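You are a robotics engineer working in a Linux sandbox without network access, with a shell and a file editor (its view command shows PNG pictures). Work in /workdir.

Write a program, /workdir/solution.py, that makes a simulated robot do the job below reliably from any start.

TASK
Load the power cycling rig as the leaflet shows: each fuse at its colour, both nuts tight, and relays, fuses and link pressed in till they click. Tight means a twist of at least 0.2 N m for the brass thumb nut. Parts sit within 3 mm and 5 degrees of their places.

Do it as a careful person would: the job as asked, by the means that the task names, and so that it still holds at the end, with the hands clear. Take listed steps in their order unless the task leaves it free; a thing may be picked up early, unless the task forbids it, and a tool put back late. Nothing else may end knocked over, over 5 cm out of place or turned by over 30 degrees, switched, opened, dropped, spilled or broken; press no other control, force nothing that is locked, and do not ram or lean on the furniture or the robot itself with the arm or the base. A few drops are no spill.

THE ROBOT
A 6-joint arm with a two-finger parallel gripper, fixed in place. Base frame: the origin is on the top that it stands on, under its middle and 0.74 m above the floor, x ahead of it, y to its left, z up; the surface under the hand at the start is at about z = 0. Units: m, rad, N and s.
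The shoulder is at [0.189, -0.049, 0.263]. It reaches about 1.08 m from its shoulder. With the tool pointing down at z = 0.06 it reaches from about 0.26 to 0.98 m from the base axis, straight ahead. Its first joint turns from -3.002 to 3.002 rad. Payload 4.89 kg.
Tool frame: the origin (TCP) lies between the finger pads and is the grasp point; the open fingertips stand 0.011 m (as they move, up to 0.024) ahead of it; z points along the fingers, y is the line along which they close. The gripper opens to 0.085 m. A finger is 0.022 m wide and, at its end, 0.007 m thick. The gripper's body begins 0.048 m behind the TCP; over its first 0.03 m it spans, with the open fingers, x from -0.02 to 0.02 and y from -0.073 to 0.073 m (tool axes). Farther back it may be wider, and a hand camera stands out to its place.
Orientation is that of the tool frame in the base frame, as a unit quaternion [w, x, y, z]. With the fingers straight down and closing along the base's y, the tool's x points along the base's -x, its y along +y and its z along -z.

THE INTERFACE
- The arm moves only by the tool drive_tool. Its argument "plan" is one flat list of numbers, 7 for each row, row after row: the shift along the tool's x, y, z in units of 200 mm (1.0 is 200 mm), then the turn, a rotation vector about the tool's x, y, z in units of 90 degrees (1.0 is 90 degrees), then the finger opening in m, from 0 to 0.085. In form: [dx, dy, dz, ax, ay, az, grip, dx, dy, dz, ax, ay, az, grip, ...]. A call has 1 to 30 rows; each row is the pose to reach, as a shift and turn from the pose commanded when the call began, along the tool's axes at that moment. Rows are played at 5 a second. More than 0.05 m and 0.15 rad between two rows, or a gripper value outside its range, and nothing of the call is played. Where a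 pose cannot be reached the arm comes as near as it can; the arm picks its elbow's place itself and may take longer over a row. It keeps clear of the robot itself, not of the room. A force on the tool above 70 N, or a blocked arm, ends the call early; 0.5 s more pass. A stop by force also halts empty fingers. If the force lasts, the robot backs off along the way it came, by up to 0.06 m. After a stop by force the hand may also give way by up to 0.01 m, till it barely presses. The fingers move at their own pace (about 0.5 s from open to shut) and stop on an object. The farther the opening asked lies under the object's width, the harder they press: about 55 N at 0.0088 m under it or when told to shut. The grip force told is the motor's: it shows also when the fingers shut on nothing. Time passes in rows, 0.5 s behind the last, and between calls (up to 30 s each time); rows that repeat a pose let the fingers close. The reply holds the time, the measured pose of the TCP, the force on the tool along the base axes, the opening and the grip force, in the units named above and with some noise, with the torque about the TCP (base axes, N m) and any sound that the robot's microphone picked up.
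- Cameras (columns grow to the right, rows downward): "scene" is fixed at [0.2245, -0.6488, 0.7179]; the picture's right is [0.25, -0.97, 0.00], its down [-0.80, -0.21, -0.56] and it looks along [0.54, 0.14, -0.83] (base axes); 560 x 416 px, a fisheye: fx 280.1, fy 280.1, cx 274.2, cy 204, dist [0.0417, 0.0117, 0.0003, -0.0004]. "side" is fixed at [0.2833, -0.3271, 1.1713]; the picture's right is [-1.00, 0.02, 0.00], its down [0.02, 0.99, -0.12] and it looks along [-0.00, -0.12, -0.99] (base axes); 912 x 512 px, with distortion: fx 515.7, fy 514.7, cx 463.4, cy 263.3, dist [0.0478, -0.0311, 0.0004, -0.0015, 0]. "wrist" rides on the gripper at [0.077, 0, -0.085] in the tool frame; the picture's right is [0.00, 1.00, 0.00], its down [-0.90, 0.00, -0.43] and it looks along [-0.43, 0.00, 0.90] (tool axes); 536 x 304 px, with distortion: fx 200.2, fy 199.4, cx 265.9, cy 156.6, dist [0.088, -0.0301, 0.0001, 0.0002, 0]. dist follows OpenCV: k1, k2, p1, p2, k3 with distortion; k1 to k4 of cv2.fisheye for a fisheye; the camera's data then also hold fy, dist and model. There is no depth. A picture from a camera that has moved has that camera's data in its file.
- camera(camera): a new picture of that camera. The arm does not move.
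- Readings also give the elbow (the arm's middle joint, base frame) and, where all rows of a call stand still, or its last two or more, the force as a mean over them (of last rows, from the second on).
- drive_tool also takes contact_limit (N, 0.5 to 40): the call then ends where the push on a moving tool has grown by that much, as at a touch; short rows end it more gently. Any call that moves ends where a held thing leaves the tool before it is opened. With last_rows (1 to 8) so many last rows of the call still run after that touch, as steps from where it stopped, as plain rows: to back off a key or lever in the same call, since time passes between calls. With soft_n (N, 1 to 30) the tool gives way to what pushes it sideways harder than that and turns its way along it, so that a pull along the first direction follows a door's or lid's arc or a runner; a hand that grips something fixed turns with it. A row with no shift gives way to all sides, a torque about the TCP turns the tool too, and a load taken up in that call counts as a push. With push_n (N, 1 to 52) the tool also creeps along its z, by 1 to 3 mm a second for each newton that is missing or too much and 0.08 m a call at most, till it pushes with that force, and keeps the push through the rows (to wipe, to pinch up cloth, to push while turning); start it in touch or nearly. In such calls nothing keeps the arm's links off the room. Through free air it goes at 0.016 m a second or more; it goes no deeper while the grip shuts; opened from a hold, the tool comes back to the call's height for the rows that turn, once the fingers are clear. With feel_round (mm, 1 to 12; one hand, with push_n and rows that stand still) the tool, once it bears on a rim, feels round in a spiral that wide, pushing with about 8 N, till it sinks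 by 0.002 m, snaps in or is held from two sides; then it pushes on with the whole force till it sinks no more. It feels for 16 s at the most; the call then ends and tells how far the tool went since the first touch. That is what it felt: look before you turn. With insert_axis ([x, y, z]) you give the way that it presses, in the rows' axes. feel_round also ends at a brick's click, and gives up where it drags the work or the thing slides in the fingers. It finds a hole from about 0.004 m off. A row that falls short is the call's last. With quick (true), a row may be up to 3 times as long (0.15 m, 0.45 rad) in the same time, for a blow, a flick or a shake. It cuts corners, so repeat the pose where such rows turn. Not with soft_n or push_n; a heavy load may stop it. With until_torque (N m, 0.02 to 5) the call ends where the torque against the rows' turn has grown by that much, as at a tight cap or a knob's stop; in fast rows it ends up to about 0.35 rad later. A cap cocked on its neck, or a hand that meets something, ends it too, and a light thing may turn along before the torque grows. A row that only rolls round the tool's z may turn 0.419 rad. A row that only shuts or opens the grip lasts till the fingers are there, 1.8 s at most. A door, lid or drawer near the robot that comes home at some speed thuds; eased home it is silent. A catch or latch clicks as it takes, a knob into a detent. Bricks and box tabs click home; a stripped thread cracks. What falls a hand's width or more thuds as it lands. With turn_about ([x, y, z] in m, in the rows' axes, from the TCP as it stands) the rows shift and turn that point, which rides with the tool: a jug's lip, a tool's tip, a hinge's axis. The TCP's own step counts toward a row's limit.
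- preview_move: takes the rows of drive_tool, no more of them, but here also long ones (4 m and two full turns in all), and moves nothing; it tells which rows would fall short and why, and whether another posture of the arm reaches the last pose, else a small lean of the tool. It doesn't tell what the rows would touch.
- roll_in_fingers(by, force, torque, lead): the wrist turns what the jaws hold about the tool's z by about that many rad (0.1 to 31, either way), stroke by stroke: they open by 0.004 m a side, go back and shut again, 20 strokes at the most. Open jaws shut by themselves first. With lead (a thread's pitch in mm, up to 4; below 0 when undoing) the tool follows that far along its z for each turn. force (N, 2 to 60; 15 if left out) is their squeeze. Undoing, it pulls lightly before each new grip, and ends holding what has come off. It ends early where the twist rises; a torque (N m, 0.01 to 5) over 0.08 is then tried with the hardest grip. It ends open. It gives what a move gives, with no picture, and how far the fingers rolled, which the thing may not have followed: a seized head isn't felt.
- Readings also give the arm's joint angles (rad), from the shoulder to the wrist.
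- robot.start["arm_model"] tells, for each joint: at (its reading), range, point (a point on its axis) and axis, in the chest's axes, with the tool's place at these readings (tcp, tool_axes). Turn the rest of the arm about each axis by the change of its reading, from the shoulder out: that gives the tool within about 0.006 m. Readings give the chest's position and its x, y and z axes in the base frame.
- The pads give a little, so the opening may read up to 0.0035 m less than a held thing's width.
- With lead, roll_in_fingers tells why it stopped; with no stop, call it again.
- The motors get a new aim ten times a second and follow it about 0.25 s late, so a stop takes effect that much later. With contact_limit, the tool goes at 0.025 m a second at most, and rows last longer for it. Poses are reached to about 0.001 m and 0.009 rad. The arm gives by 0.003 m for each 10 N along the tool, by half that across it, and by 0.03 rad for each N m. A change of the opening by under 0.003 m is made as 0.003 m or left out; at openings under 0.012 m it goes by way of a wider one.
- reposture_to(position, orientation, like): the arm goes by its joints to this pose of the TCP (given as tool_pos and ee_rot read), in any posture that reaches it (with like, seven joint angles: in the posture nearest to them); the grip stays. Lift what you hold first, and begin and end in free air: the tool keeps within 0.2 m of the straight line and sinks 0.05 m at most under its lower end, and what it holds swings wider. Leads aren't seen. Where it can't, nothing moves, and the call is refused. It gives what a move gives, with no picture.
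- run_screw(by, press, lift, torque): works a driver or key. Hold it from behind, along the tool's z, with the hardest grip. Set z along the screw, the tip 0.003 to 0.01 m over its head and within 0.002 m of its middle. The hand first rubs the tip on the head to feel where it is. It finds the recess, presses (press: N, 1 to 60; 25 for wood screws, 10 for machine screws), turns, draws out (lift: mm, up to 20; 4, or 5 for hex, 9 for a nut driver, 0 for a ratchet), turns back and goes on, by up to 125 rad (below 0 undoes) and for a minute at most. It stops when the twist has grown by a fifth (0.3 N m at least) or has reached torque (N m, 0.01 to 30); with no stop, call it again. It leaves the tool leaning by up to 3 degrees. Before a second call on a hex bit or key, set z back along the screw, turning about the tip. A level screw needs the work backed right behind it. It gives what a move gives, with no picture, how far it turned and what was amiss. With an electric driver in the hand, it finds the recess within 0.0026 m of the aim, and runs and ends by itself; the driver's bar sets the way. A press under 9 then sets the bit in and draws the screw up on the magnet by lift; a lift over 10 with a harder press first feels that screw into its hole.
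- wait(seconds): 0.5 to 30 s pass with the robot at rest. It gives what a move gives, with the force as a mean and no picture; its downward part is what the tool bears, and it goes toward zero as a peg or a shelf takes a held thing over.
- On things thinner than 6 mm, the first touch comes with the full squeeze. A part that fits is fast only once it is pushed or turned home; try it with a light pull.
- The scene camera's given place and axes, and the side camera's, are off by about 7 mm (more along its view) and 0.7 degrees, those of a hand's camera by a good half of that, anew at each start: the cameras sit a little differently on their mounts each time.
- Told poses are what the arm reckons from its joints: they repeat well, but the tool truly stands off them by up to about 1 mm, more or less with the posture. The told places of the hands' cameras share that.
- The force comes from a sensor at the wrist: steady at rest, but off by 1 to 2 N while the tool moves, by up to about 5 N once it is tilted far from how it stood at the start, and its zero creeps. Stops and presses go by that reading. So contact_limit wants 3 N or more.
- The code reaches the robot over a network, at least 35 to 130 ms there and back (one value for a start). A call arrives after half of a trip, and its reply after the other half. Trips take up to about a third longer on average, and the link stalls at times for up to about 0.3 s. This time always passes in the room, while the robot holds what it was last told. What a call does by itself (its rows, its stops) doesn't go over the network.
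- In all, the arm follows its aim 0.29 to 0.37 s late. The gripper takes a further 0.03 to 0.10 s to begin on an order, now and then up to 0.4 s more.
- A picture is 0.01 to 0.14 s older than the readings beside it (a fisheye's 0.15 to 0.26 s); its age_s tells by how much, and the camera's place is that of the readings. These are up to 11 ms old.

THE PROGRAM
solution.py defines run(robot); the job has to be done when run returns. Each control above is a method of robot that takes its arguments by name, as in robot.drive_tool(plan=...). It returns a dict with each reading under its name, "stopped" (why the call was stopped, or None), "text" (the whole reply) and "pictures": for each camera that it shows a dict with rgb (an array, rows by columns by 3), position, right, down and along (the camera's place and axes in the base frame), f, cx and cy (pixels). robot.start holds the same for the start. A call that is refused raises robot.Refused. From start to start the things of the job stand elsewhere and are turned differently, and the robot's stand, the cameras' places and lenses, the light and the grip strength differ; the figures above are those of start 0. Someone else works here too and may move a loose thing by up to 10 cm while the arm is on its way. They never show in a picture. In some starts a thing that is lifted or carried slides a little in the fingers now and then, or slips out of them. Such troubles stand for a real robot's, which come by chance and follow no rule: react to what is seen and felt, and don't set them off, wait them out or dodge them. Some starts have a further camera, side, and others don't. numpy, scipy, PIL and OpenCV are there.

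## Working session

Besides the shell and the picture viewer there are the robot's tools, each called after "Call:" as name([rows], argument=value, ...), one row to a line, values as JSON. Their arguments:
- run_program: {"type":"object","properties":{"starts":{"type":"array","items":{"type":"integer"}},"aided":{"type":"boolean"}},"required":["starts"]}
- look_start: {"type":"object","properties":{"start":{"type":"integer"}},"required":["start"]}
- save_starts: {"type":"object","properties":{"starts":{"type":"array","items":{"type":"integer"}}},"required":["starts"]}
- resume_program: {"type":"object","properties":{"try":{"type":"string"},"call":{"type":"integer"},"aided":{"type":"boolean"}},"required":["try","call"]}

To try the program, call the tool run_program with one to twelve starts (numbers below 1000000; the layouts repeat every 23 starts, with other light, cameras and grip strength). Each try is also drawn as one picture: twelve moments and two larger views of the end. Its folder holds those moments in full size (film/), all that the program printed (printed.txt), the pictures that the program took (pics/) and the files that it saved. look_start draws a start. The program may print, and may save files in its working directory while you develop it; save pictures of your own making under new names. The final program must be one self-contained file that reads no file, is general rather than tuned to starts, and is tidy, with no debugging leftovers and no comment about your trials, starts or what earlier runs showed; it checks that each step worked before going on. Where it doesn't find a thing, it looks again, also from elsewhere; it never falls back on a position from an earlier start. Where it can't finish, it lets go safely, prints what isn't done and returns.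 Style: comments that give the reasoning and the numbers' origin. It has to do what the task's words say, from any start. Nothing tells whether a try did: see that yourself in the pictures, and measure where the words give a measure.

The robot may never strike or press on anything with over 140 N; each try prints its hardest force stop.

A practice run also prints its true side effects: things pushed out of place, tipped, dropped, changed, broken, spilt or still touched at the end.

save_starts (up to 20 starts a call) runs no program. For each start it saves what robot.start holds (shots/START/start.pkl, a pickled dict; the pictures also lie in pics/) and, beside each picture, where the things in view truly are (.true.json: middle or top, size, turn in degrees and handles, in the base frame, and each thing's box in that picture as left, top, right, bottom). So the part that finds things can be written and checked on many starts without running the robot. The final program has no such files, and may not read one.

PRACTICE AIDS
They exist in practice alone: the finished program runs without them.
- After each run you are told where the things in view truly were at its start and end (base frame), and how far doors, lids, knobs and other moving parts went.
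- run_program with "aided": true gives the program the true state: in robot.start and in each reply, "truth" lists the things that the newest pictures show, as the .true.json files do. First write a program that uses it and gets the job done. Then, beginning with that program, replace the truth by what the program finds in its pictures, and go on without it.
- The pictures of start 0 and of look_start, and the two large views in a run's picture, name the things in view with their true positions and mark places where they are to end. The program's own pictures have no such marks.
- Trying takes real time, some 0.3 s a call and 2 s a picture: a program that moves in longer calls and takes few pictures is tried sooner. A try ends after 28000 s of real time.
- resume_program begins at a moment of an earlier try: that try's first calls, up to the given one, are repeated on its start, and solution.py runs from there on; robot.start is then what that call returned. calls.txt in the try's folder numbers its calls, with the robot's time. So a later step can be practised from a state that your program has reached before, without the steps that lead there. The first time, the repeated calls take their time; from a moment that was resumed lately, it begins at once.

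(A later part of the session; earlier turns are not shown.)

```bash
cd /workdir && cat src/00_head.py src/05_solid.py src/10_model.py src/15_parts.py
```

```text
"""Load the power cycling rig as its leaflet shows."""
import collections
import functools
import itertools

import cv2
import numpy as np
from scipy.optimize import least_squares
from scipy.spatial.transform import Rotation

MM = 0.001
DEG = np.pi / 180
UP = np.array([0.0, 0.0, 1.0])


# ---------------------------------------------------------------- poses (4 x 4)

def pose(position=(0, 0, 0), rotation=None):
    out = np.eye(4)
    out[:3, 3] = position
    if rotation is not None:
        out[:3, :3] = rotation
    return out


def turn(rotvec):
    return cv2.Rodrigues(np.asarray(rotvec, float))[0]


def rotvec_of(rotation):
    return Rotation.from_matrix(rotation).as_rotvec()


def yawed(angle):
    return turn(UP * angle)


def inverse(frame):
    return pose(-frame[:3, :3].T @ frame[:3, 3], frame[:3, :3].T)


def apply(frame, points):
    return np.asarray(points) @ frame[:3, :3].T + frame[:3, 3]


def shifted(frame, shift):
    """The frame moved by a shift given in the base axes."""
    return pose(frame[:3, 3] + shift, frame[:3, :3])


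def nudged(frame, step):
    """The frame moved by a shift and a rotation vector given in its own axes."""
    return frame @ pose(step[:3], turn(step[3:]))


def unit(vectors):
    return vectors / np.maximum(np.linalg.norm(vectors, axis=-1, keepdims=True), 1e-12)


def angle_between(a, b):
    return np.arccos(np.clip(np.sum(unit(a) * unit(b), axis=-1), -1, 1))


def swing(a, b):
    """Rotation vector of the shortest turn from direction a to direction b."""
    return unit(np.cross(a, b)) * angle_between(a, b)


def facing_down(yaw, pitch=0.0, roll=0.0):
    """Tool axes with the camera's side towards `yaw`; a positive pitch raises the camera."""
    return yawed(yaw) @ np.diag([1.0, -1.0, -1.0]) @ turn([0, pitch, 0]) @ turn([roll, 0, 0])
# ---------------------------------------------------------------- solids

def block(size, centre=(0, 0, 0)):
    """Low and high corner (m) of a box given in millimetres."""
    return (np.array(centre) + np.outer([-0.5, 0.5], size)) * MM


def corners_of(box):
    return np.array(list(itertools.product(*np.transpose(box))))


def separation(offsets, axes, own, other):
    """Gaps between pairs of boxes, by separating axes. The second box's offset and axes are in the first's frame."""
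    spans = np.abs(axes)
    gaps = [np.abs(offsets) - own - np.einsum("nij,nj->ni", spans, other),
            np.abs(np.einsum("ni,nij->nj", offsets, axes)) - other - np.einsum("ni,nij->nj", own, spans)]
    for i, a, b in ((0, 1, 2), (1, 2, 0), (2, 0, 1)):
        gap = (np.abs(offsets[:, b, None] * axes[:, a] - offsets[:, a, None] * axes[:, b])
               - own[:, a, None] * spans[:, b] - own[:, b, None] * spans[:, a]
               - other[:, [1, 2, 0]] * spans[:, i, [2, 0, 1]] - other[:, [2, 0, 1]] * spans[:, i, [1, 2, 0]])
        sine = np.sqrt(np.maximum(1 - axes[:, i] ** 2, 1e-6))
        gaps.append(np.where(sine > 0.05, gap / sine, -1))  # parallel edges give no axis
    return np.max(gaps, (0, 2), initial=-1)


class Solids:
    """A set of turned boxes, made from (frame, boxes in that frame) pairs."""

    def __init__(self, groups=()):
        self.groups = list(groups)
        rows = [(apply(frame, np.mean(box, 0)), frame[:3, :3], (box[1] - box[0]) / 2)
                for frame, boxes in self.groups for box in boxes]
        self.centres, self.axes, self.halves = (np.array([row[k] for row in rows], np.float32).reshape(shape)
                                                for k, shape in enumerate([(-1, 3), (-1, 3, 3), (-1, 3)]))

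    def near(self, point, radius):
        """Only the boxes within a radius of a point."""
        keep = self.gaps(np.reshape(point, (1, 3)))[0] < radius
        out = Solids()
        out.centres, out.axes, out.halves = self.centres[keep], self.axes[keep], self.halves[keep]
        return out

    def local(self, points):
        turned = np.asarray(points, np.float32) @ self.axes.transpose(1, 0, 2).reshape(3, -1)
        return turned.reshape(len(points), len(self.axes), 3) - np.einsum("bi,bij->bj", self.centres, self.axes)

    def gaps(self, points):
        """Signed distance of each point from each box."""
        x, y, z = np.moveaxis(np.abs(self.local(points)) - self.halves, -1, 0)
        outside = np.sqrt(np.maximum(x, 0) ** 2 + np.maximum(y, 0) ** 2 + np.maximum(z, 0) ** 2)
        return outside + np.minimum(np.maximum(np.maximum(x, y), z), 0)

    def distance(self, points):
        return self.gaps(points.reshape(-1, 3)).min(1, initial=1.0).reshape(points.shape[:-1])

    def clearance(self, frames, boxes, cap):
        """For boxes placed at each of the frames, their least gap to these solids; gaps over `cap` read as `cap`."""
        boxes = np.asarray(boxes, np.float32)
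        halves = (boxes[:, 1] - boxes[:, 0]) / 2
        centres = np.einsum("fij,bj->fbi", frames[:, :3, :3], boxes.mean(1)) + frames[:, None, :3, 3]
        rough = self.gaps(centres.reshape(-1, 3)).reshape(len(frames), len(boxes), len(self.axes))
        frame, box, solid = np.nonzero(rough < np.linalg.norm(halves, axis=1)[:, None] + cap)
        turned = self.axes[solid].transpose(0, 2, 1)
        gaps = separation(np.einsum("nij,nj->ni", turned, centres[frame, box] - self.centres[solid]),
                          turned @ frames[frame, :3, :3], self.halves[solid], halves[box])
        out = np.full(len(frames), float(cap))
        np.minimum.at(out, frame, gaps)
        return out

    def hide(self, points, eye):
        """Which points have a box between them and the eye."""
        start = self.local(points + unit(eye - points) * 0.4 * MM)
        way = self.local(eye[None]) - start
        way[way == 0] = 1e-9
        halves = np.copysign(self.halves - 0.05 * MM, way)
        enter, leave = ((-halves - start) / way).max(-1), ((halves - start) / way).min(-1)
        return ((enter < leave) & (leave > 0) & (enter < 1)).any(1)


def spread_over(low, high, pitch):
    """Middles of the cells, about `pitch` long, that fill an interval."""
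    count = max(1, int(round((high - low) / pitch)))
    return low + (np.arange(count) + 0.5) * (high - low) / count


def box_faces(box, pitch):
    """Rows of point, normal and area over a box's faces."""
    for axis, side in itertools.product(range(3), (0, 1)):
        lines = [[box[side][k]] if k == axis else spread_over(box[0][k], box[1][k], pitch) for k in range(3)]
        points = list(itertools.product(*lines))
        for point in points:
            yield (*point, *np.eye(3)[axis] * (2 * side - 1), np.prod(np.delete(box[1] - box[0], axis)) / len(points))


def box_edges(box, pitch):
    """Rows of point, direction and the two faces' normals along a box's edges."""
    for axis, first, second in itertools.product(range(3), (0, 1), (0, 1)):
        a, b = (axis + 1) % 3, (axis + 2) % 3
        if box[1][axis] - box[0][axis] > 3 * MM:
            for along in spread_over(box[0][axis] + 0.5 * MM, box[1][axis] - 0.5 * MM, pitch):
                point = np.roll([along, box[first][a], box[second][b]], axis)
                yield (*point, *np.eye(3)[axis], *np.eye(3)[a] * (2 * first - 1), *np.eye(3)[b] * (2 * second - 1))


def ring_edges(centre, radius, up):
    """The same rows for the rim of a round face that looks up (1) or down (-1)."""
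    for angle in spread_over(0, 2 * np.pi, min(2 * MM / radius, 0.3)):
        out = np.array([np.cos(angle), np.sin(angle), 0])
        yield (*(centre + radius * out), *np.cross(UP, out), *UP * up, *out * (radius > 5 * MM))


def disc_faces(radius, height, pitch):
    """Rows of point, normal and area over a disc with a small hole."""
    for ring in spread_over(3.5 * MM, radius, pitch / 1.5).tolist() + [radius]:
        angles = spread_over(0, 2 * np.pi, pitch / ring)
        for angle, side in itertools.product(angles, (-1, 1)):
            out = np.array([np.cos(angle), np.sin(angle), 0])
            arc = 2 * np.pi * ring / len(angles)
            if ring < radius:
                yield (*(ring * out + UP * side * height / 2), *UP * side, arc * pitch / 1.5)
            else:
                yield (*(ring * out + UP * side * height / 4), *out, arc * height / 2)
# ---------------------------------------------------------------- the hand

PAD_HALF_WIDTH, PAD_LENGTH, FULL_OPENING = 0.011, 0.0375, 0.085


def fingertip(opening):
    """How far the fingertips stand ahead of the TCP: 11 mm open, 24 mm shut, on the links' arc."""
    return np.sqrt(0.0575 ** 2 - (opening / 2 - 0.0057) ** 2) - 0.033


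def hand_boxes(opening):
    """Low and high corners of the fingers' links and the palm in the tool frame, the two pads first."""
    inner, tip = opening / 2 / MM, fingertip(opening) / MM
    side = [((-11, inner, tip - 37.5), (11, inner + 7, tip)),
            ((-8, inner + 7, tip - 44), (8, inner + 13, tip - 6)),
            ((-14, inner, tip - 56), (14, inner + 15, tip - 38)),
            ((-14, inner + 15, tip - 58), (14, inner + 34, tip - 44)),
            ((-20, min(inner, 20), -70), (20, inner + 20, tip - 48)),
            ((-14, inner + 20, -90), (14, inner / 3 + 62, tip - 56))]
    boxes = [np.sort(np.array(box) * [1, sign, 1], 0) for box in side for sign in (1, -1)]
    return np.array(boxes + [((-20, -32, -70), (20, 32, -48))]) * MM


# Behind the palm: the gripper's body, the box on its back, the camera with its arm, and the wrist.
BACK_OF_HAND = np.array([((-38, -38, -150), (38, 38, -70)), ((-60, -19, -125), (-35, 19, -85)),
                         ((63, -16, -120), (103, 16, -80)), ((35, -16, -150), (90, 16, -115)),
                         ((-45, -45, -300), (45, 45, -150))]) * MM


# ---------------------------------------------------------------- the rig and its mat

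# All measured in the hand camera's pictures. The rig frame lies on the table under the board's middle,
# x towards the fuses, y along the channels. The mat's frame is the rig's as first seen.
BOARD_TOP, MAT_TOP = 0.0316, 0.008
CHANNELS = np.array([-84, -28, 28, 84])  # mm
POCKET_X, RELAY_X, FUSE_X, STUD_Y = -46, 6, 50, 126  # mm
HOLDER_YS = (178, 234, 290, 346)  # mm
VIAS = np.array([(x, y + side, 31.6) for y in CHANNELS for side in (-22, 22) for x in range(-18, 37, 6)]) * MM
COLOUR_DOTS = np.array([(68, y - 12, 31.6) for y in CHANNELS]) * MM

BOARD = [block((154, 274, 23.6), (0, 0, 19.8))]
POCKETS = ([block((27, 41, 4), (POCKET_X, y, 33.6)) for y in CHANNELS]
           + [block((34, 3.5, 23), (POCKET_X, y + end, 43.2)) for y in CHANNELS for end in (-22.25, 22.25)]
           + [block((3.5, 10.5, 23), (POCKET_X + side, y + end, 43.2))
              for y in CHANNELS for end in (-18.75, 18.75) for side in (-15.25, 15.25)])
STUDS = [block((6, 6, 61), (POCKET_X, y, 62.1)) for y in (-STUD_Y, STUD_Y)]
SOCKETS = ([block((19, 25, 8), (RELAY_X, y, 35.6)) for y in CHANNELS]
           + [block((11, 34, 12), (FUSE_X, y, 37.6)) for y in CHANNELS] + [block((35, 17, 8), (30, 124, 35.6))])
HOLDERS = ([block((19, 25, 9), (100, y, 12.5)) for y in HOLDER_YS]
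           + [block((9.5, 34, 13), (155.6, y, 14.5)) for y in HOLDER_YS]
           + [block((35, 17, 10), (173.3, 0, 13))] + [block((30, 9, 8), (120, y, 12)) for y in (-84, 84)])
GROUND = [block((3000, 3000, 100), (0, 0, -50)), block((316, 760, 58), (36, 0, -21))]  # table and mat
# The leaflet leans back behind the mat; this slab is steeper, wider and nearer than it stands.
LEAFLET_FOOT = pose([-0.132, 0, 0], turn([0, -25 * DEG, 0]))
LEAFLET = [block((100, 600, 300), (-50, 0, 150))]
ROBOT_STAND = [block((300, 400, 94), (-5, 0, 47))]  # in the base frame, with the margin that the robot keeps itself
# As high as a loose part can stand. The hand travels above it, so a part that was moved unseen isn't struck.
BLANKET = [block((3000, 3000, 88))]
# ---------------------------------------------------------------- the loose parts

def sphere_points(count):
    """Evenly spread directions."""
    k = np.arange(count) + 0.5
    z, angle = 1 - 2 * k / count, k * np.pi * (3 - np.sqrt(5))
    return np.column_stack([np.sqrt(1 - z * z) * np.cos(angle), np.sqrt(1 - z * z) * np.sin(angle), z])


SIGHTS = sphere_points(600)
# The ways to lie on a face. Every part is the same turned half round, so four of the six are enough.
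LYING = UPRIGHT, FLAT, ON_END, UPSIDE_DOWN = [turn(np.array(rotvec) * 90 * DEG)
                                              for rotvec in ((0, 0, 0), (1, 0, 0), (0, 1, 0), (2, 0, 0))]
HOLE_RADIUS = 3.6 * MM
ROUNDING = 0.3 * MM  # edges are rounded, so they show this far inside the boxes


class Kind:
    """A part's shape and paints. In its frame x is its width, y its thickness, and z points up once it is fitted."""

    spins = np.array([pose()])  # frames that give other grasps on the same shape

    def __init__(self, name, pieces, rests, pitch=3 * MM, details=None, holes=()):
        """`pieces` are (box, paint) pairs, the main paint first; `rests` are the ways it may be put down.

        `details` are finer boxes for its edges, and `holes` the places (mm) along x where a stud goes through."""
        self.name, self.boxes, self.rests = name, [box for box, _ in pieces], rests
        # The turns that leave it as it was: half round, and upside down too if it is all of a piece.
        flips = [UPRIGHT, UPSIDE_DOWN] if len(pieces) == 1 else [UPRIGHT]
        self.twins = np.array([pose(rotation=yawed(yaw) @ flip) for yaw in (0, np.pi) for flip in flips])
        self.paints = list(dict.fromkeys(paint for _, paint in pieces))
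        self.corners = np.concatenate([corners_of(box) for box in self.boxes])
        self.size = np.ptp(self.corners, axis=0)
        edges, self.core = self.outline(details or self.boxes)
        self.edges = np.array(edges + [edge for x in holes for side in (-1, 1) for edge in
                                       ring_edges(np.array([x * MM, 0, side * self.size[2] / 2]), HOLE_RADIUS, side)])
        # The points on the outside, with the area that each shows towards each of the SIGHTS.
        faces, solid = self.faces(pieces, pitch)
        faces = faces[solid.distance(faces[:, :3] + faces[:, 3:6] * 0.1 * MM) > 0]
        self.points, self.paint = faces[:, :3], faces[:, 7].astype(int)
        self.shown = np.array([faces[:, 6] * np.maximum(faces[:, 3:6] @ sight, 0) * ~solid.hide(self.points, sight)
                               for sight in SIGHTS], np.float32)

    def outline(self, boxes):
        """Rows along its edges, and the solid that hides some of them."""
        seen = [box + [[ROUNDING], [-ROUNDING]] for box in boxes]
        return [edge for box in seen for edge in box_edges(box, 2 * MM)], Solids([(pose(), seen)])

    def faces(self, pieces, pitch):
        """Rows over its faces, each with its paint, and the solid that hides some of them."""
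        rows = [(*face, self.paints.index(paint)) for box, paint in pieces for face in box_faces(box, pitch)]
        return np.array(rows), Solids([(pose(), self.boxes)])

    @functools.lru_cache(None)
    def contacts(self, axis, side):
        """Points, one to the square millimetre, that a flat pad meets at the low (0) or high (1) end of an axis."""
        end = (side - 0.5) * self.size[axis]
        return np.array([point for box in self.boxes if abs(box[side][axis] - end) < 0.1 * MM for point in
                         itertools.product(*[[0] if k == axis else spread_over(*box[:, k], MM) for k in range(3)])])


class Disc(Kind):
    """A round part with a hole; its one box encloses it."""

    spins = np.array([pose(rotation=yawed(yaw * DEG)) for yaw in (0, 30, 60)])

    def outline(self, boxes):
        radius, _, half = self.size / 2 - ROUNDING
        return [edge for side in (-1, 1) for edge in ring_edges(UP * side * half, radius, side)], Solids()

    def faces(self, pieces, pitch):
        return np.array([(*face, 0) for face in disc_faces(self.size[0] / 2, self.size[2], pitch)]), Solids()

    def contacts(self, axis, side):
        points = super().contacts(axis, side)
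        return points if axis == 2 else points[np.abs(points[:, 1 - axis]) < 3 * MM]


def fuse_kind(colour):
    return Kind(colour + " fuse", [(block((29, 9, 21), (0, 0, 5.5)), colour)]
                + [(block((8, 1.4, 11), (x, 0, -10.5)), "white") for x in (-8, 8)], [FLAT])


MODULE = Kind("module", [(block((38, 24, 1), (0, 0, 6.5)), "orange"), (block((40, 26, 13), (0, 0, -0.5)), "black")],
              [UPRIGHT, FLAT, ON_END], 4 * MM)
SINK = Kind("heat sink", [(block((40, 26, 21), (0, 0, 0.5)), "blue"), (block((40, 26, 1), (0, 0, -10.5)), "pink")],
            [UPRIGHT, FLAT, ON_END], 4 * MM, [block((40.8, 26.6, 5), (0, 0, -8.5))]
            + [block((2.8, 26.6, 17.3), (x, 0, 2.65)) for x in np.linspace(-19, 19, 9)])
BAR = Kind("clamp bar", [(block((274, 18, 10)), "white")], [UPRIGHT], 6 * MM, holes=(-STUD_Y, STUD_Y))
NUT = Disc("nut", [(block((26, 26, 11)), "yellow")], [UPRIGHT], holes=(0,))
RELAY = Kind("relay", [(block((23, 16, 25), (0, 0, 3.5)), "white"), (block((14, 8, 7), (0, 0, -12.5)), "black")],
             [FLAT, ON_END])
LINK = Kind("link", [(block((34, 16, 20), (0, 0, 4)), "purple"), (block((25, 8, 8), (0, 0, -10)), "black")],
            [FLAT, ON_END])
FUSES = {colour: fuse_kind(colour) for colour in ("orange", "yellow", "red", "green")}
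KIT = [MODULE] * 4 + [SINK] * 4 + [BAR] + [NUT] * 2 + [RELAY] * 4 + list(FUSES.values()) + [LINK]


class Part:
    def __init__(self, kind, frame, merit=1.0):
        self.kind, self.frame, self.merit = kind, frame, merit

    @property
    def group(self):
        return self.frame, self.kind.boxes

    def overlaps(self, groups):
        return Solids(groups).clearance(self.frame[None], self.kind.boxes, 0)[0] < -4 * MM


# Where a part goes in the rig's frame, how far it sinks from the rim to its seat, the push (N) that seats it,
# and how far the hand may lean there. Plugs mostly lie flat, so the hand leans both to take and to fit them.
Place = collections.namedtuple("Place", "name kind frame depth push steepest")
CLICKING = 56  # N; push fits take up to 45, and friction adds to that


def leaflet_steps(colours):
    """The leaflet's steps in their order, each a list of places; `colours` are those of the channels' dots."""
    def place(name, kind, position, depth, push, steepest, yaw=90):
        return Place(name, kind, pose(np.array(position) * MM, yawed(yaw * DEG)), depth * MM, push, steepest * DEG)

    channels = [(f"channel {k + 1}'s ", y, FUSES[colours[k]]) for k, y in enumerate(CHANNELS)]
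    return [[place(name + "module", MODULE, (POCKET_X, y, 42.6), 19, 12, 16) for name, y, _ in channels],
            [place(name + "heat sink", SINK, (POCKET_X, y, 60.6), 5, 12, 16) for name, y, _ in channels],
            [place("the clamp bar", BAR, (POCKET_X, 0, 76.6), 21, 15, 26)],
            [place(f"nut {k + 1}", NUT, (POCKET_X, y, 93.0), 5, 10, 1) for k, y in enumerate((-STUD_Y, STUD_Y))],
            [place(name + "relay", RELAY, (RELAY_X, y, 49.6), 6, CLICKING, 66) for name, y, _ in channels],
            [place(name + fuse.name, fuse, (FUSE_X, y, 49.6), 10, CLICKING, 66) for name, y, fuse in channels],
            [place("the link", LINK, (30, 124, 47.6), 6, CLICKING, 66, yaw=0)]]
```

```bash
cd /workdir && cat src/45_paint.py src/50_fit.py src/65_grasp.py
```

```text
# ---------------------------------------------------------------- telling paints apart

# Hue (middle and half width, degrees), then ranges of saturation and brightness, with the mat taken as white.
# Measured on the parts. Copper is "orange" and brass "yellow"; against the cream mat, white looks faintly blue.
PAINTS = {"orange": (22, 12, 0.20, 2, 0.3, 9), "yellow": (49, 13, 0.25, 2, 0.3, 9), "red": (357, 12, 0.22, 2, 0.2, 9),
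          "green": (137, 22, 0.25, 2, 0.2, 9), "purple": (272, 20, 0.22, 2, 0.2, 9), "blue": (220, 10, 0.48, 2, 0.15, 9),
          "pink": (335, 22, 0.13, 0.36, 0.3, 9),
          "white": (215, 50, 0.05, 0.21, 0.4, 9), "black": (0, 999, -1, 0.45, -1, 0.37),
          "mat": (0, 999, -1, 0.06, 0.62, 1.07), "table": (203, 8, 0.28, 0.50, 0.45, 9),
          "board": (160, 11, 0.25, 2, 0.2, 9), "pocket": (41, 9, 0.10, 0.45, 0.15, 9)}
CLIPPED = 250  # a channel over this has lost its hue


def mat_colour(views, mat):
    """The mat's colour in the pictures: the middle of its lighter half, beside the board."""
    points = plane_grid(mat, np.arange(-110, 190, 6) * MM, np.r_[-370:-170:6, 170:370:6] * MM, MAT_TOP).reshape(-1, 3)
    colours = np.concatenate([sample(view.rgb, view.project(points))[sample(view.free, view.project(points)) > 0]
                              for view in views])
    colours = colours[colours.max(1) < CLIPPED]
    return np.median(colours[colours.sum(1) > np.median(colours.sum(1))], 0)


def within(values, low, high, soft):
    return np.clip(np.minimum(values - low, high - values) / soft + 0.5, 0, 1)


def paint_shares(rgb, white):
    """For each paint, how surely (0 to 1) each pixel has it."""
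    relative = (rgb / white).astype(np.float32)
    relative[..., 2] *= 1 + 0.035 * within(relative[..., 1], -1, 0.9, 0.2)  # the mat's shade is that much warmer
    hue, saturation, brightness = np.moveaxis(cv2.cvtColor(relative, cv2.COLOR_RGB2HSV), -1, 0)
    shares = {name: within((hue - middle + 180) % 360 - 180, -half, half, 6)
              * within(saturation, pale, deep, 0.03 + 0.3 * max(pale, 0)) * within(brightness, dark, light, 0.15)
              for name, (middle, half, pale, deep, dark, light) in PAINTS.items()}
    # An overexposed spot may be the mat as well as something white.
    burnt = within(rgb[..., 0], CLIPPED, 999, 6) * (saturation < 0.2)
    shares["mat"] *= (1 - burnt) * within(relative[..., 2] - relative[..., 0], -1, 0.025 * brightness, 0.03)
    shares["white"] += burnt * (0.4 - shares["white"])
    return shares


def paint_maps(view, mat, rig):
    """For each paint, what each pixel says for a part's face of that paint showing there: from 1 down to -1.

    Bare mat, table or board speaks against it. Glare hardly does, nor anything else, which may stand in front."""
    shares = paint_shares(cv2.GaussianBlur(view.rgb, (0, 0), 0.7), view.camera.white)
    holders, board = view.outline_of(mat, HOLDERS, 3), view.outline_of(rig, BOARD + POCKETS + STUDS, 3)
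    dull = view.rgb[..., 0] < 0.85 * view.camera.white[0]
    # The holders and the rig have paints of their own that would pass for a part's.
    shares["white"] *= 1 - holders * dull
    shares["black"] *= 1 - np.maximum(holders, view.outline_of(rig, SOCKETS, 3))
    shares["green"] *= 1 - board * shares["board"]
    for paint in ("yellow", "orange"):
        shares[paint] *= 1 - board * shares["pocket"]
    bare = np.max([shares["mat"] * (1 - np.maximum(holders, board)), shares["table"], shares["board"] * board], 0)
    return {paint: (cv2.GaussianBlur(1.2 * shares[paint] - 0.2 - 0.8 * bare, (0, 0), 1.0) * view.free).astype(np.float16)
            for paint in {paint for kind in KIT for paint in kind.paints}}


def dot_colours(views, rig):
    """The colour of each channel's dot: the order of the fuses' colours that suits the views best."""
    colours = np.array([sample(view.rgb, view.project(apply(rig, COLOUR_DOTS))) for view in views])
    shares = paint_shares(colours + 1, views[0].camera.white)
    return max(itertools.permutations(FUSES),
               key=lambda order: sum(shares[colour][:, k].sum() for k, colour in enumerate(order)))
# ---------------------------------------------------------------- fitting a part's model to pictures

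def edge_pulls(edges, own, frame, view, blockers, reach):
    """Looks across each visible model edge for the picture's nearest edge, up to `reach` pixels away.

    Returns how far off it lies (px), how sure that is (0 to 1), and how the model edge moves across
    the picture with a small step of `frame`."""
    eye = apply(inverse(frame), view.frame[:3, 3])
    sight = unit(eye - edges[:, :3])
    # The two edges of a face that is seen edge-on would blur into one.
    edges = edges[np.maximum(np.sum(sight * edges[:, 6:9], 1), np.sum(sight * edges[:, 9:12], 1)) > 0.07]
    edges = edges[~own.hide(edges[:, :3], eye) & ~blockers.hide(apply(frame, edges[:, :3]), view.frame[:3, 3])]
    to_camera = inverse(view.frame) @ frame
    seen = apply(to_camera, edges[:, :3]) @ view.lens.T
    pixels = seen[:, :2] / np.maximum(seen[:, 2:], 0.005)
    keep = sample(view.free, pixels) > 0
    edges, seen, pixels = edges[keep], seen[keep], pixels[keep]
    by_point = (view.lens[:2] - pixels[:, :, None] * view.lens[2]) / seen[:, 2:, None] @ to_camera[:3, :3]
    along = unit(np.einsum("nij,nj->ni", by_point, edges[:, 3:6]))
    across = along[:, ::-1] * [1, -1]
    moves = np.einsum("ni,nij->nj", across, by_point)

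    offsets = np.arange(-reach - 1, reach + 1.1, 0.5)
    lines = pixels[:, None] + offsets[:, None] * across[:, None]
    colours = sum(sample(view.tones, lines + k * along[:, None]) for k in (-1, 0, 1)) / 3
    contrast = np.linalg.norm(colours[:, 2:] - colours[:, :-2], axis=-1)
    before, middle, after = contrast[:, :-2], contrast[:, 1:-1], contrast[:, 2:]
    offsets = offsets[2:-2]
    # A faint edge where it is expected counts for more than a strong one farther off.
    sure = middle ** 2 / (middle ** 2 + FAINT_EDGE ** 2) * (middle >= np.maximum(before, after))
    best = np.arange(len(edges)), (sure * np.exp(-(offsets / reach) ** 2)).argmax(1)
    peak = (after - before)[best] / np.maximum(2 * (2 * middle - before - after)[best], 1e-6)
    return offsets[best[1]] + 0.5 * np.clip(peak, -1, 1), sure[best], np.hstack([moves, np.cross(edges[:, :3], moves)])


def fit_edges(kind, frame, views, blockers, spread=(4 * MM,) * 3 + (0.3,) * 3, reaches=(3, 2, 2, 1.5, 1.5)):
    """Moves a part's pose onto the edges in the views. Also returns the share of its edges that then have one.

    `spread` is how far it may be off along and about its own axes."""
    start, firmness = frame, np.diag(1 / np.square(spread))
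    for reach in reaches:
        off, sure, moves = (np.concatenate(column) for column in
                            zip(*[edge_pulls(kind.edges, kind.core, frame, view, blockers, reach) for view in views]))
        # Neighbouring points on an edge err together, so each counts as good to a pixel only.
        weights = sure / (1 + (off / (0.35 * reach)) ** 2) ** 2
        moved = inverse(start) @ frame
        frame = nudged(frame, np.linalg.solve(moves.T @ (moves * weights[:, None]) + firmness, moves.T @ (weights * off)
                                              - firmness @ np.r_[moved[:3, 3], rotvec_of(moved[:3, :3])]))
    # A view shows about 0.4 of all edges. Where far fewer show, a good share of them is no proof.
    return frame, np.sum(sure * np.exp(-(off / 0.7) ** 2)) / max(len(off), 0.17 * len(kind.edges) * min(len(views), 3))


def paint_scores(kind, frames, views):
    """For each pose, the area (m2) that shows the kind's paints less that which doesn't, and the area in view."""
    points = np.c_[kind.points, np.ones(len(kind.points))].T.astype(np.float32)
    sums = np.zeros((len(frames), 2))
    for view in views:
        in_camera = inverse(view.frame) @ frames
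        eyes = -np.einsum("nji,nj->ni", in_camera[:, :3, :3], in_camera[:, :3, 3])
        x, y, depth = np.moveaxis((view.lens @ in_camera[:, :3]).astype(np.float32) @ points, 1, 0)
        height, depth = len(view.free), np.maximum(depth, 0.005)
        rows = np.clip(y / depth, 0, height - 1) + (height * kind.paint).astype(np.float32)
        values = cv2.remap(view.stacked(kind.paints), x / depth, rows, cv2.INTER_LINEAR)
        sums += np.einsum("ns,nsc->nc", kind.shown[(eyes @ SIGHTS.T).argmax(1)], values)
    return sums.T / len(views)


def resting(kind, spot, rotation):
    """The pose of a part that rests on a spot, turned so."""
    return pose(spot - UP * (kind.corners @ rotation.T)[:, 2].min(), rotation)


def distinct(frames, apart):
    """The frames less those that are like an earlier one, or like it turned half round."""
    alike = ((np.linalg.norm(frames[:, None, :3, 3] - frames[None, :, :3, 3], axis=-1) < apart)
             & (frames[:, :3, 2] @ frames[:, :3, 2].T > 0.96) & (np.abs(frames[:, :3, 0] @ frames[:, :3, 0].T) > 0.96))
    return frames[~np.tril(alike, -1).any(1)]


def breed(kind, chains, worth, sizes, tilt, random):
    """Improves poses by keeping the best of random steps that shrink; level ones, or with `tilt` any."""
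    brood, stride = 12, np.maximum(kind.size / 8, 3 * MM)
    for size in sizes:
        young = np.repeat(chains, brood, 0)
        scale = size * (np.arange(len(young))[:, None] % brood > 0)  # each brood keeps its parent
        young[:, :3, 3] += np.einsum("nij,nj->ni", young[:, :3, :3], random.normal(0, scale * stride)) * [1, 1, tilt]
        turns = random.normal(0, scale * np.array([tilt, tilt, 1]) * 9 * MM / kind.size.max())
        young[:, :3, :3] = Rotation.from_rotvec(turns).as_matrix() @ young[:, :3, :3]
        values = worth(young).reshape(len(chains), brood)
        best = young.reshape(-1, brood, 4, 4)[np.arange(len(chains)), values.argmax(1)]
        chains = distinct(best[np.argsort(-values.max(1))], 1.4 * stride.max())[:max(8, len(chains) - 1)]
    return chains


def search_pose(kind, spot, views, ground, random):
    """Likely poses of a part near a spot on the ground: some that lie flat, as most do, and some that needn't."""
    def worth(frames):
        corners = np.einsum("nij,cj->nci", frames[:, :3, :3], kind.corners) + frames[:, None, :3, 3]
        lowest = ground.distance(corners).min(1)
        # Sinking into the ground costs more than hovering, since it may lie on something.
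        return paint_scores(kind, frames, views)[0] + 0.01 * np.minimum(lowest + MM, 0) - 0.002 * np.abs(lowest)

    chains = []
    for lying in LYING:
        frames = np.array([resting(kind, spot, yawed(yaw) @ lying) for yaw in np.arange(0, 360, 2.25) * DEG])
        offsets = random.normal(0, np.maximum(kind.size / 6, 4 * MM), (len(frames), 3))
        frames[:, :3, 3] += np.einsum("nij,nj->ni", frames[:, :3, :3], offsets) * [1, 1, 0]
        chains += [quarter[worth(quarter).argmax()] for quarter in np.split(frames, 4)]
    flat = breed(kind, np.array(chains), worth, np.geomspace(1, 0.2, 12), False, random)
    return [*flat[:5], *breed(kind, flat, worth, np.geomspace(1, 0.1, 40), True, random)[:5]]


def fitted_part(kind, frame, views, blockers, **how):
    """A part fitted to the views from a rough pose, with the merit of that fit."""
    frame, edge_share = fit_edges(kind, frame, views, blockers, **how)
    score, area = paint_scores(kind, frame[None], views)[:, 0]
    return Part(kind, frame, edge_share + 0.5 * score / max(area, 1e-4))


def best_of(parts, views):
    """Of several fits of one part, the likeliest: sound, accounting for most of its paint, and upright if in doubt."""
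    kind, frames = parts[0].kind, np.array([part.frame for part in parts])
    painted = paint_scores(kind, frames, views)[0]
    upright = (frames[:, 2, 2] > 0.85) * (len(kind.paints) == 1)
    return parts[np.argmax([part.merit for part in parts] + 0.5 * painted / max(painted.max(), 1e-4) + 0.1 * upright)]


def best_fit(kind, frames, views, blockers):
    """The best fit from some rough poses. Edges along a part, or evenly spaced, don't draw it lengthways, so that is tried."""
    best = best_of([fitted_part(kind, frame, views, blockers) for frame in frames], views)
    if best.merit < 0.45:
        return best
    slides = [x for x in (-15, -12, -9, -6, -3, 3, 6, 9, 12, 15) if abs(x) * MM < kind.size[0] / 6]
    return best_of([best] + [fitted_part(kind, best.frame @ pose([x * MM, 0, 0]), views, blockers) for x in slides], views)


def spots_of(paint, views, grid):
    """The points of a grid on the ground above which the views agree on most of a paint, the best first."""
    levels = grid + UP * np.reshape([0.010, 0.026, 0.040, 0.054], (4, 1, 1, 1))
    sums = sum(sample(view.stacked([paint]), view.project(levels)) for view in views)
    shares = np.maximum(sums[..., 0] / (sums[..., 1] + 1), 0)
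    # Only on the rig can a part that fell lie higher up, on the pockets or on the parts in them.
    on_rig = grid[..., 2] > MAT_TOP
    shares[2:] *= on_rig
    share = cv2.GaussianBlur(shares.max(0), (0, 0), 1.3) - 0.7 * cv2.GaussianBlur(shares.max(0), (0, 0), 6)  # less wide glare
    peaks = (share == cv2.dilate(share, np.ones((7, 7)))) & (share > 0.03) & (sums[0, ..., 1] > 1.5)
    floors = grid + UP * (0.014 * shares.argmax(0) * on_rig)[..., None]
    return floors[peaks][np.argsort(-share[peaks])]


def views_of_spot(views, spot, count=6):
    """The nearest views that show a spot."""
    ring = spot + 0.012 * SIGHTS[::40]
    showing = [view for view in views if sample(view.free, view.project(ring)).mean() > 0.6]
    return sorted(showing, key=lambda view: np.linalg.norm(view.frame[:3, 3] - spot))[:count]


def held_part(part, view):
    """Where a part is in the fingers now (frames in the tool's). The pads leave it free to slide and turn between them."""
    hand = Solids([(view.tool, hand_boxes(view.opening))])
    closing = np.abs(part.frame[1, :3])
    spread = np.r_[np.where(closing > 0.9, 0.4 * MM, 1.0 * MM), np.where(closing > 0.9, 2 * DEG, 0.5 * DEG)]
    middle, down = part.frame[:3, 3], -view.tool[2, :3]
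    sight = unit((middle - CAMERA[:3, 3]) * [1, 0, 1])
    across = np.cross([0, 1, 0], sight)
    fits = []
    for far, angle in itertools.product((0, -1.5, 1.5, -3, 3, -4.5, 4.5), (0, -6, 6)):
        slid = pose(middle + across * far * MM, turn([0, angle * DEG, 0]) @ part.frame[:3, :3])
        frame, share = fit_edges(part.kind, view.tool @ slid, [view], hand, spread)
        fits.append((share - 0.025 * np.hypot(far, angle), share, inverse(view.tool) @ frame))
    _, share, frame = max(fits, key=lambda fit: fit[0])
    # One view hardly tells how far away it is, so it is taken to have moved along the sight as a slide downwards would.
    moved = (frame[:3, 3] - middle) @ across
    slide = np.clip(moved / (down @ across), 0, 2.5 * abs(moved)) if abs(moved) > MM else 0
    return Part(part.kind, shifted(frame, sight * ((middle + slide * down - frame[:3, 3]) @ sight)), share)
# ---------------------------------------------------------------- choosing a grasp

# A way to hold a part: the tool's pose in the part's frame, the width held, how good that is (about 0 to 15),
# which of the WAYS it is, and the gap between each open finger and the part.
GRASP = np.dtype([("tool", float, (4, 4)), ("width", float), ("worth", float), ("way", int), ("play", float)])
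# The hand's turns in a part's frame: closing along each axis, either way round, and coming from every 5 degrees.
WAYS = np.array([pose(rotation=np.roll(turn([0, angle, 0]) @ np.diag([sign, sign, 1]), axis - 1, 0))
                 for axis in range(3) for sign in (1, -1) for angle in np.arange(0, 360, 5) * DEG])
HOVER = 0.045  # the hand comes in from this far
TIGHT, ROOMY = 0.7 * MM, 3 * MM  # the least gap to anything else, about the arm's accuracy, and one that is ample
TAKING, LETTING_GO = (6 * MM, 4 * MM, 2.2 * MM), 2.5 * MM  # the gaps that the open fingers may have


def pad_cover(points, across, along):
    """Middle, spread and area of the points (x, z) that a pad covers, with its end's middle at each place of a grid."""
    # The pad's outer millimetre doesn't count, since the hand may be that far off.
    beside = np.abs(points[:, 0] - across[:, None]) < PAD_HALF_WIDTH - MM
    behind = np.abs(points[:, 1] - along[:, None] + PAD_LENGTH / 2) < PAD_LENGTH / 2 - MM
    count, *sums = (((beside * weights) @ behind.T).ravel() for weights in (1.0, *points.T, np.sum(points ** 2, 1)))
    x, z, squares = np.array(sums) / np.maximum(count, 1)
    return np.column_stack([x, z]), np.sqrt(np.maximum(squares - x * x - z * z, 0)), count


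@functools.lru_cache(500)
def grasps_of(kind, way):
    """The places where the pads hold a kind of part firmly, with the hand turned one of the WAYS."""
    rotation, axis = WAYS[way][:3, :3], np.abs(WAYS[way][:3, 1]).argmax()
    if kind.size[axis] > FULL_OPENING:
        return np.zeros(0, GRASP)
    plane = rotation[:, [0, 2]]
    body = max(kind.boxes, key=lambda box: np.prod(box[1] - box[0])).mean(0) @ plane
    reach = min(kind.size.max() // 0.004 * 2, 40)
    across, along = body[0] + np.arange(-reach, reach + 1, 2) * MM, body[1] + np.arange(-12, 25) * MM
    places = np.array(list(itertools.product(across, along)))
    middles, spreads, counts = zip(*[pad_cover(kind.contacts(axis, side) @ plane, across, along) for side in (0, 1)])
    # A wide patch bears most twist. It should lie in the pad's middle and the part's, and face its fellow.
    worth = (np.minimum(*spreads) / MM + 0.25 * np.sqrt(np.maximum(*counts)) - 2 * (axis == 2)
             - 0.10 * np.linalg.norm(middles[0] - places + [0, 8 * MM], axis=1) / MM
             - 0.12 * np.linalg.norm(middles[0] - body, axis=1) / MM
             - 0.50 * np.linalg.norm(middles[0] - middles[1], axis=1) / MM)
    firm = (worth > -1) & (np.minimum(*counts) > 3)
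    grasps = np.zeros(firm.sum(), GRASP)
    grasps["tool"], grasps["width"], grasps["worth"], grasps["way"] = WAYS[way], kind.size[axis], worth[firm], way
    grasps["tool"][:, :3, 3] = (places[firm] - [0, fingertip(kind.size[axis])]) @ plane.T
    return grasps


def grasps_for(kind, wanted):
    return np.concatenate([np.zeros(0, GRASP)] + [grasps_of(kind, way) for way in np.flatnonzero(wanted)])


def lean_of(tools):
    return angle_between(tools[..., :3, 2], -UP)


def backed_off(tools, distance=HOVER):
    """The hand drawn back from a part: upwards, as far as that slides the pads along its faces."""
    out, closing = tools.copy(), tools[..., :3, 1]
    out[..., :3, 3] += distance * unit(UP - closing * closing[..., 2:])
    return out


def pad_room(grasps, frame, solids):
    """The gap between the solids and the pads of each grasp, shut on a part at `frame`."""
    room = np.zeros(len(grasps))
    for width in np.unique(grasps["width"]):
        these = grasps["width"] == width
        room[these] = solids.clearance(frame @ grasps["tool"][these], hand_boxes(width)[:2], ROOMY)
    return room


def rated(grasps, frame, solids, plays=()):
    """The grasps that the hand can take on a part at `frame`, with the room there added to their worth.

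    With `plays` the best of those is chosen for each; without, the fingers are only to let go."""
    near, around = solids.near(frame[:3, 3], 0.15), solids.near(frame[:3, 3], 0.4)
    shut, tools = pad_room(grasps, frame, near), frame @ grasps["tool"]
    reach = np.minimum(joint_room(tools), joint_room(backed_off(tools)))
    kept = [grasps[:0]]
    for width in np.unique(grasps["width"]):
        these = (grasps["width"] == width) & (shut > TIGHT) & (reach > 0.03)
        some = grasps[these]
        # Play between the open fingers and the part is of use only as far as there is room outside them too.
        rooms = np.array([np.minimum(near.clearance(tools[these], hand_boxes(width + 2 * play), ROOMY), 0.6 * play)
                          for play in plays or [LETTING_GO]])
        room = np.min([rooms.max(0), shut[these], back_clearance(tools[these], around, 3 * ROOMY) / 3], 0)
        if plays:
            some["play"] = np.take(plays, rooms.argmax(0))
        # Near a joint's end, or leaning far, the arm is less sure to go where it is told.
        some["worth"] += (3 * np.sqrt(np.maximum(room, 0) / MM) + 8 * np.minimum(reach[these], 0.3)
                          - (lean_of(tools[these]) / (40 * DEG)) ** 2)
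        kept.append(some[room > TIGHT])
    return np.concatenate(kept)


def best_per_way(grasps, count=1):
    """The best few grasps for each turn of the hand."""
    grasps = grasps[np.lexsort([-grasps["worth"], grasps["way"]])]
    return grasps[np.arange(len(grasps)) - np.searchsorted(grasps["way"], grasps["way"]) < count]


# A part is taken at `start` and let go at `goal`; `place` is None if that is only a spot on the mat.
Move = collections.namedtuple("Move", "start grasp goal place")
STEEPEST_TAKE = 55 * DEG
FIRM = 2  # a grasp worth less than this carries a part, but wouldn't bear the push that fits it


def fitting_moves(part, place, rig, solids):
    """The moves that take a part straight to its place, best first."""
    kind, moves = part.kind, []
    for start, goal in itertools.product(part.frame @ kind.spins, rig @ place.frame @ kind.twins):
        there = goal @ WAYS
        # The fingers close level and the camera isn't underneath, so that it sees the part over its place.
        grasps = grasps_for(kind, (lean_of(start @ WAYS) < STEEPEST_TAKE) & (lean_of(there) < place.steepest)
                            & (np.abs(there[:, 2, 1]) < 0.1) & (there[:, 2, 0] > -0.12))
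        in_tool = np.einsum("nji,ncj->nci", grasps["tool"][:, :3, :3], kind.corners - grasps["tool"][:, None, :3, 3])
        in_sight = np.max((in_tool - CAMERA[:3, 3]) @ [1, 0, -np.tan(SIGHT_AHEAD)], 1, initial=-1) < 0
        grasps = rated(rated(grasps[in_sight & (grasps["worth"] > FIRM)], goal, solids), start, solids, TAKING)
        moves += [Move(start, grasp, goal, place) for grasp in best_per_way(grasps)]
    return sorted(moves, key=lambda move: -move.grasp["worth"])


def taking_ways(part, solids, random):
    """Start poses with the better grasps there: square to the part's faces first, then ever more askew.

    A hand that comes askew opens wider and takes the part by its corners; that does for moving it aside."""
    for skew in np.linspace(0, 30, 16) * DEG:
        start = nudged(part.frame, np.r_[0, 0, 0, skew * unit(random.normal(size=3))])
        plays = [play + 0.45 * np.sin(skew) * np.median(part.kind.size) for play in TAKING]
        grasps = rated(grasps_for(part.kind, lean_of(start @ WAYS) < STEEPEST_TAKE), start, solids, plays)
        if len(grasps):
            yield start, grasps


def putting_moves(kind, start, grasps, spot, solids):
    """For each way that a part can rest at a spot on the mat, the best move that puts it there; best first."""
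    moves, ground = [], Solids([(pose(spot), GROUND[:1])])
    for lying in [rest @ twin[:3, :3] for rest in kind.rests for twin in kind.twins]:
        level = resting(kind, spot, lying)
        some = grasps[lean_of(level @ grasps["tool"]) < 60 * DEG]
        some = best_per_way(some[pad_room(some, level, ground) > 1.5 * MM], 2)
        for yaw in np.arange(0, 360, 30) * DEG:
            goal = resting(kind, spot, yawed(yaw) @ lying)
            fit = rated(some, goal, solids)
            if len(fit) and solids.clearance(shifted(goal, UP * 0.006)[None], kind.boxes, 0.006)[0] > 0.005:
                fit["worth"] -= (goal[2, 3] - spot[2]) / (4 * MM)  # what stands tall may topple as the fingers open
                moves.append(Move(start, fit[fit["worth"].argmax()], goal, None))
    return sorted(moves, key=lambda move: -move.grasp["worth"])
```

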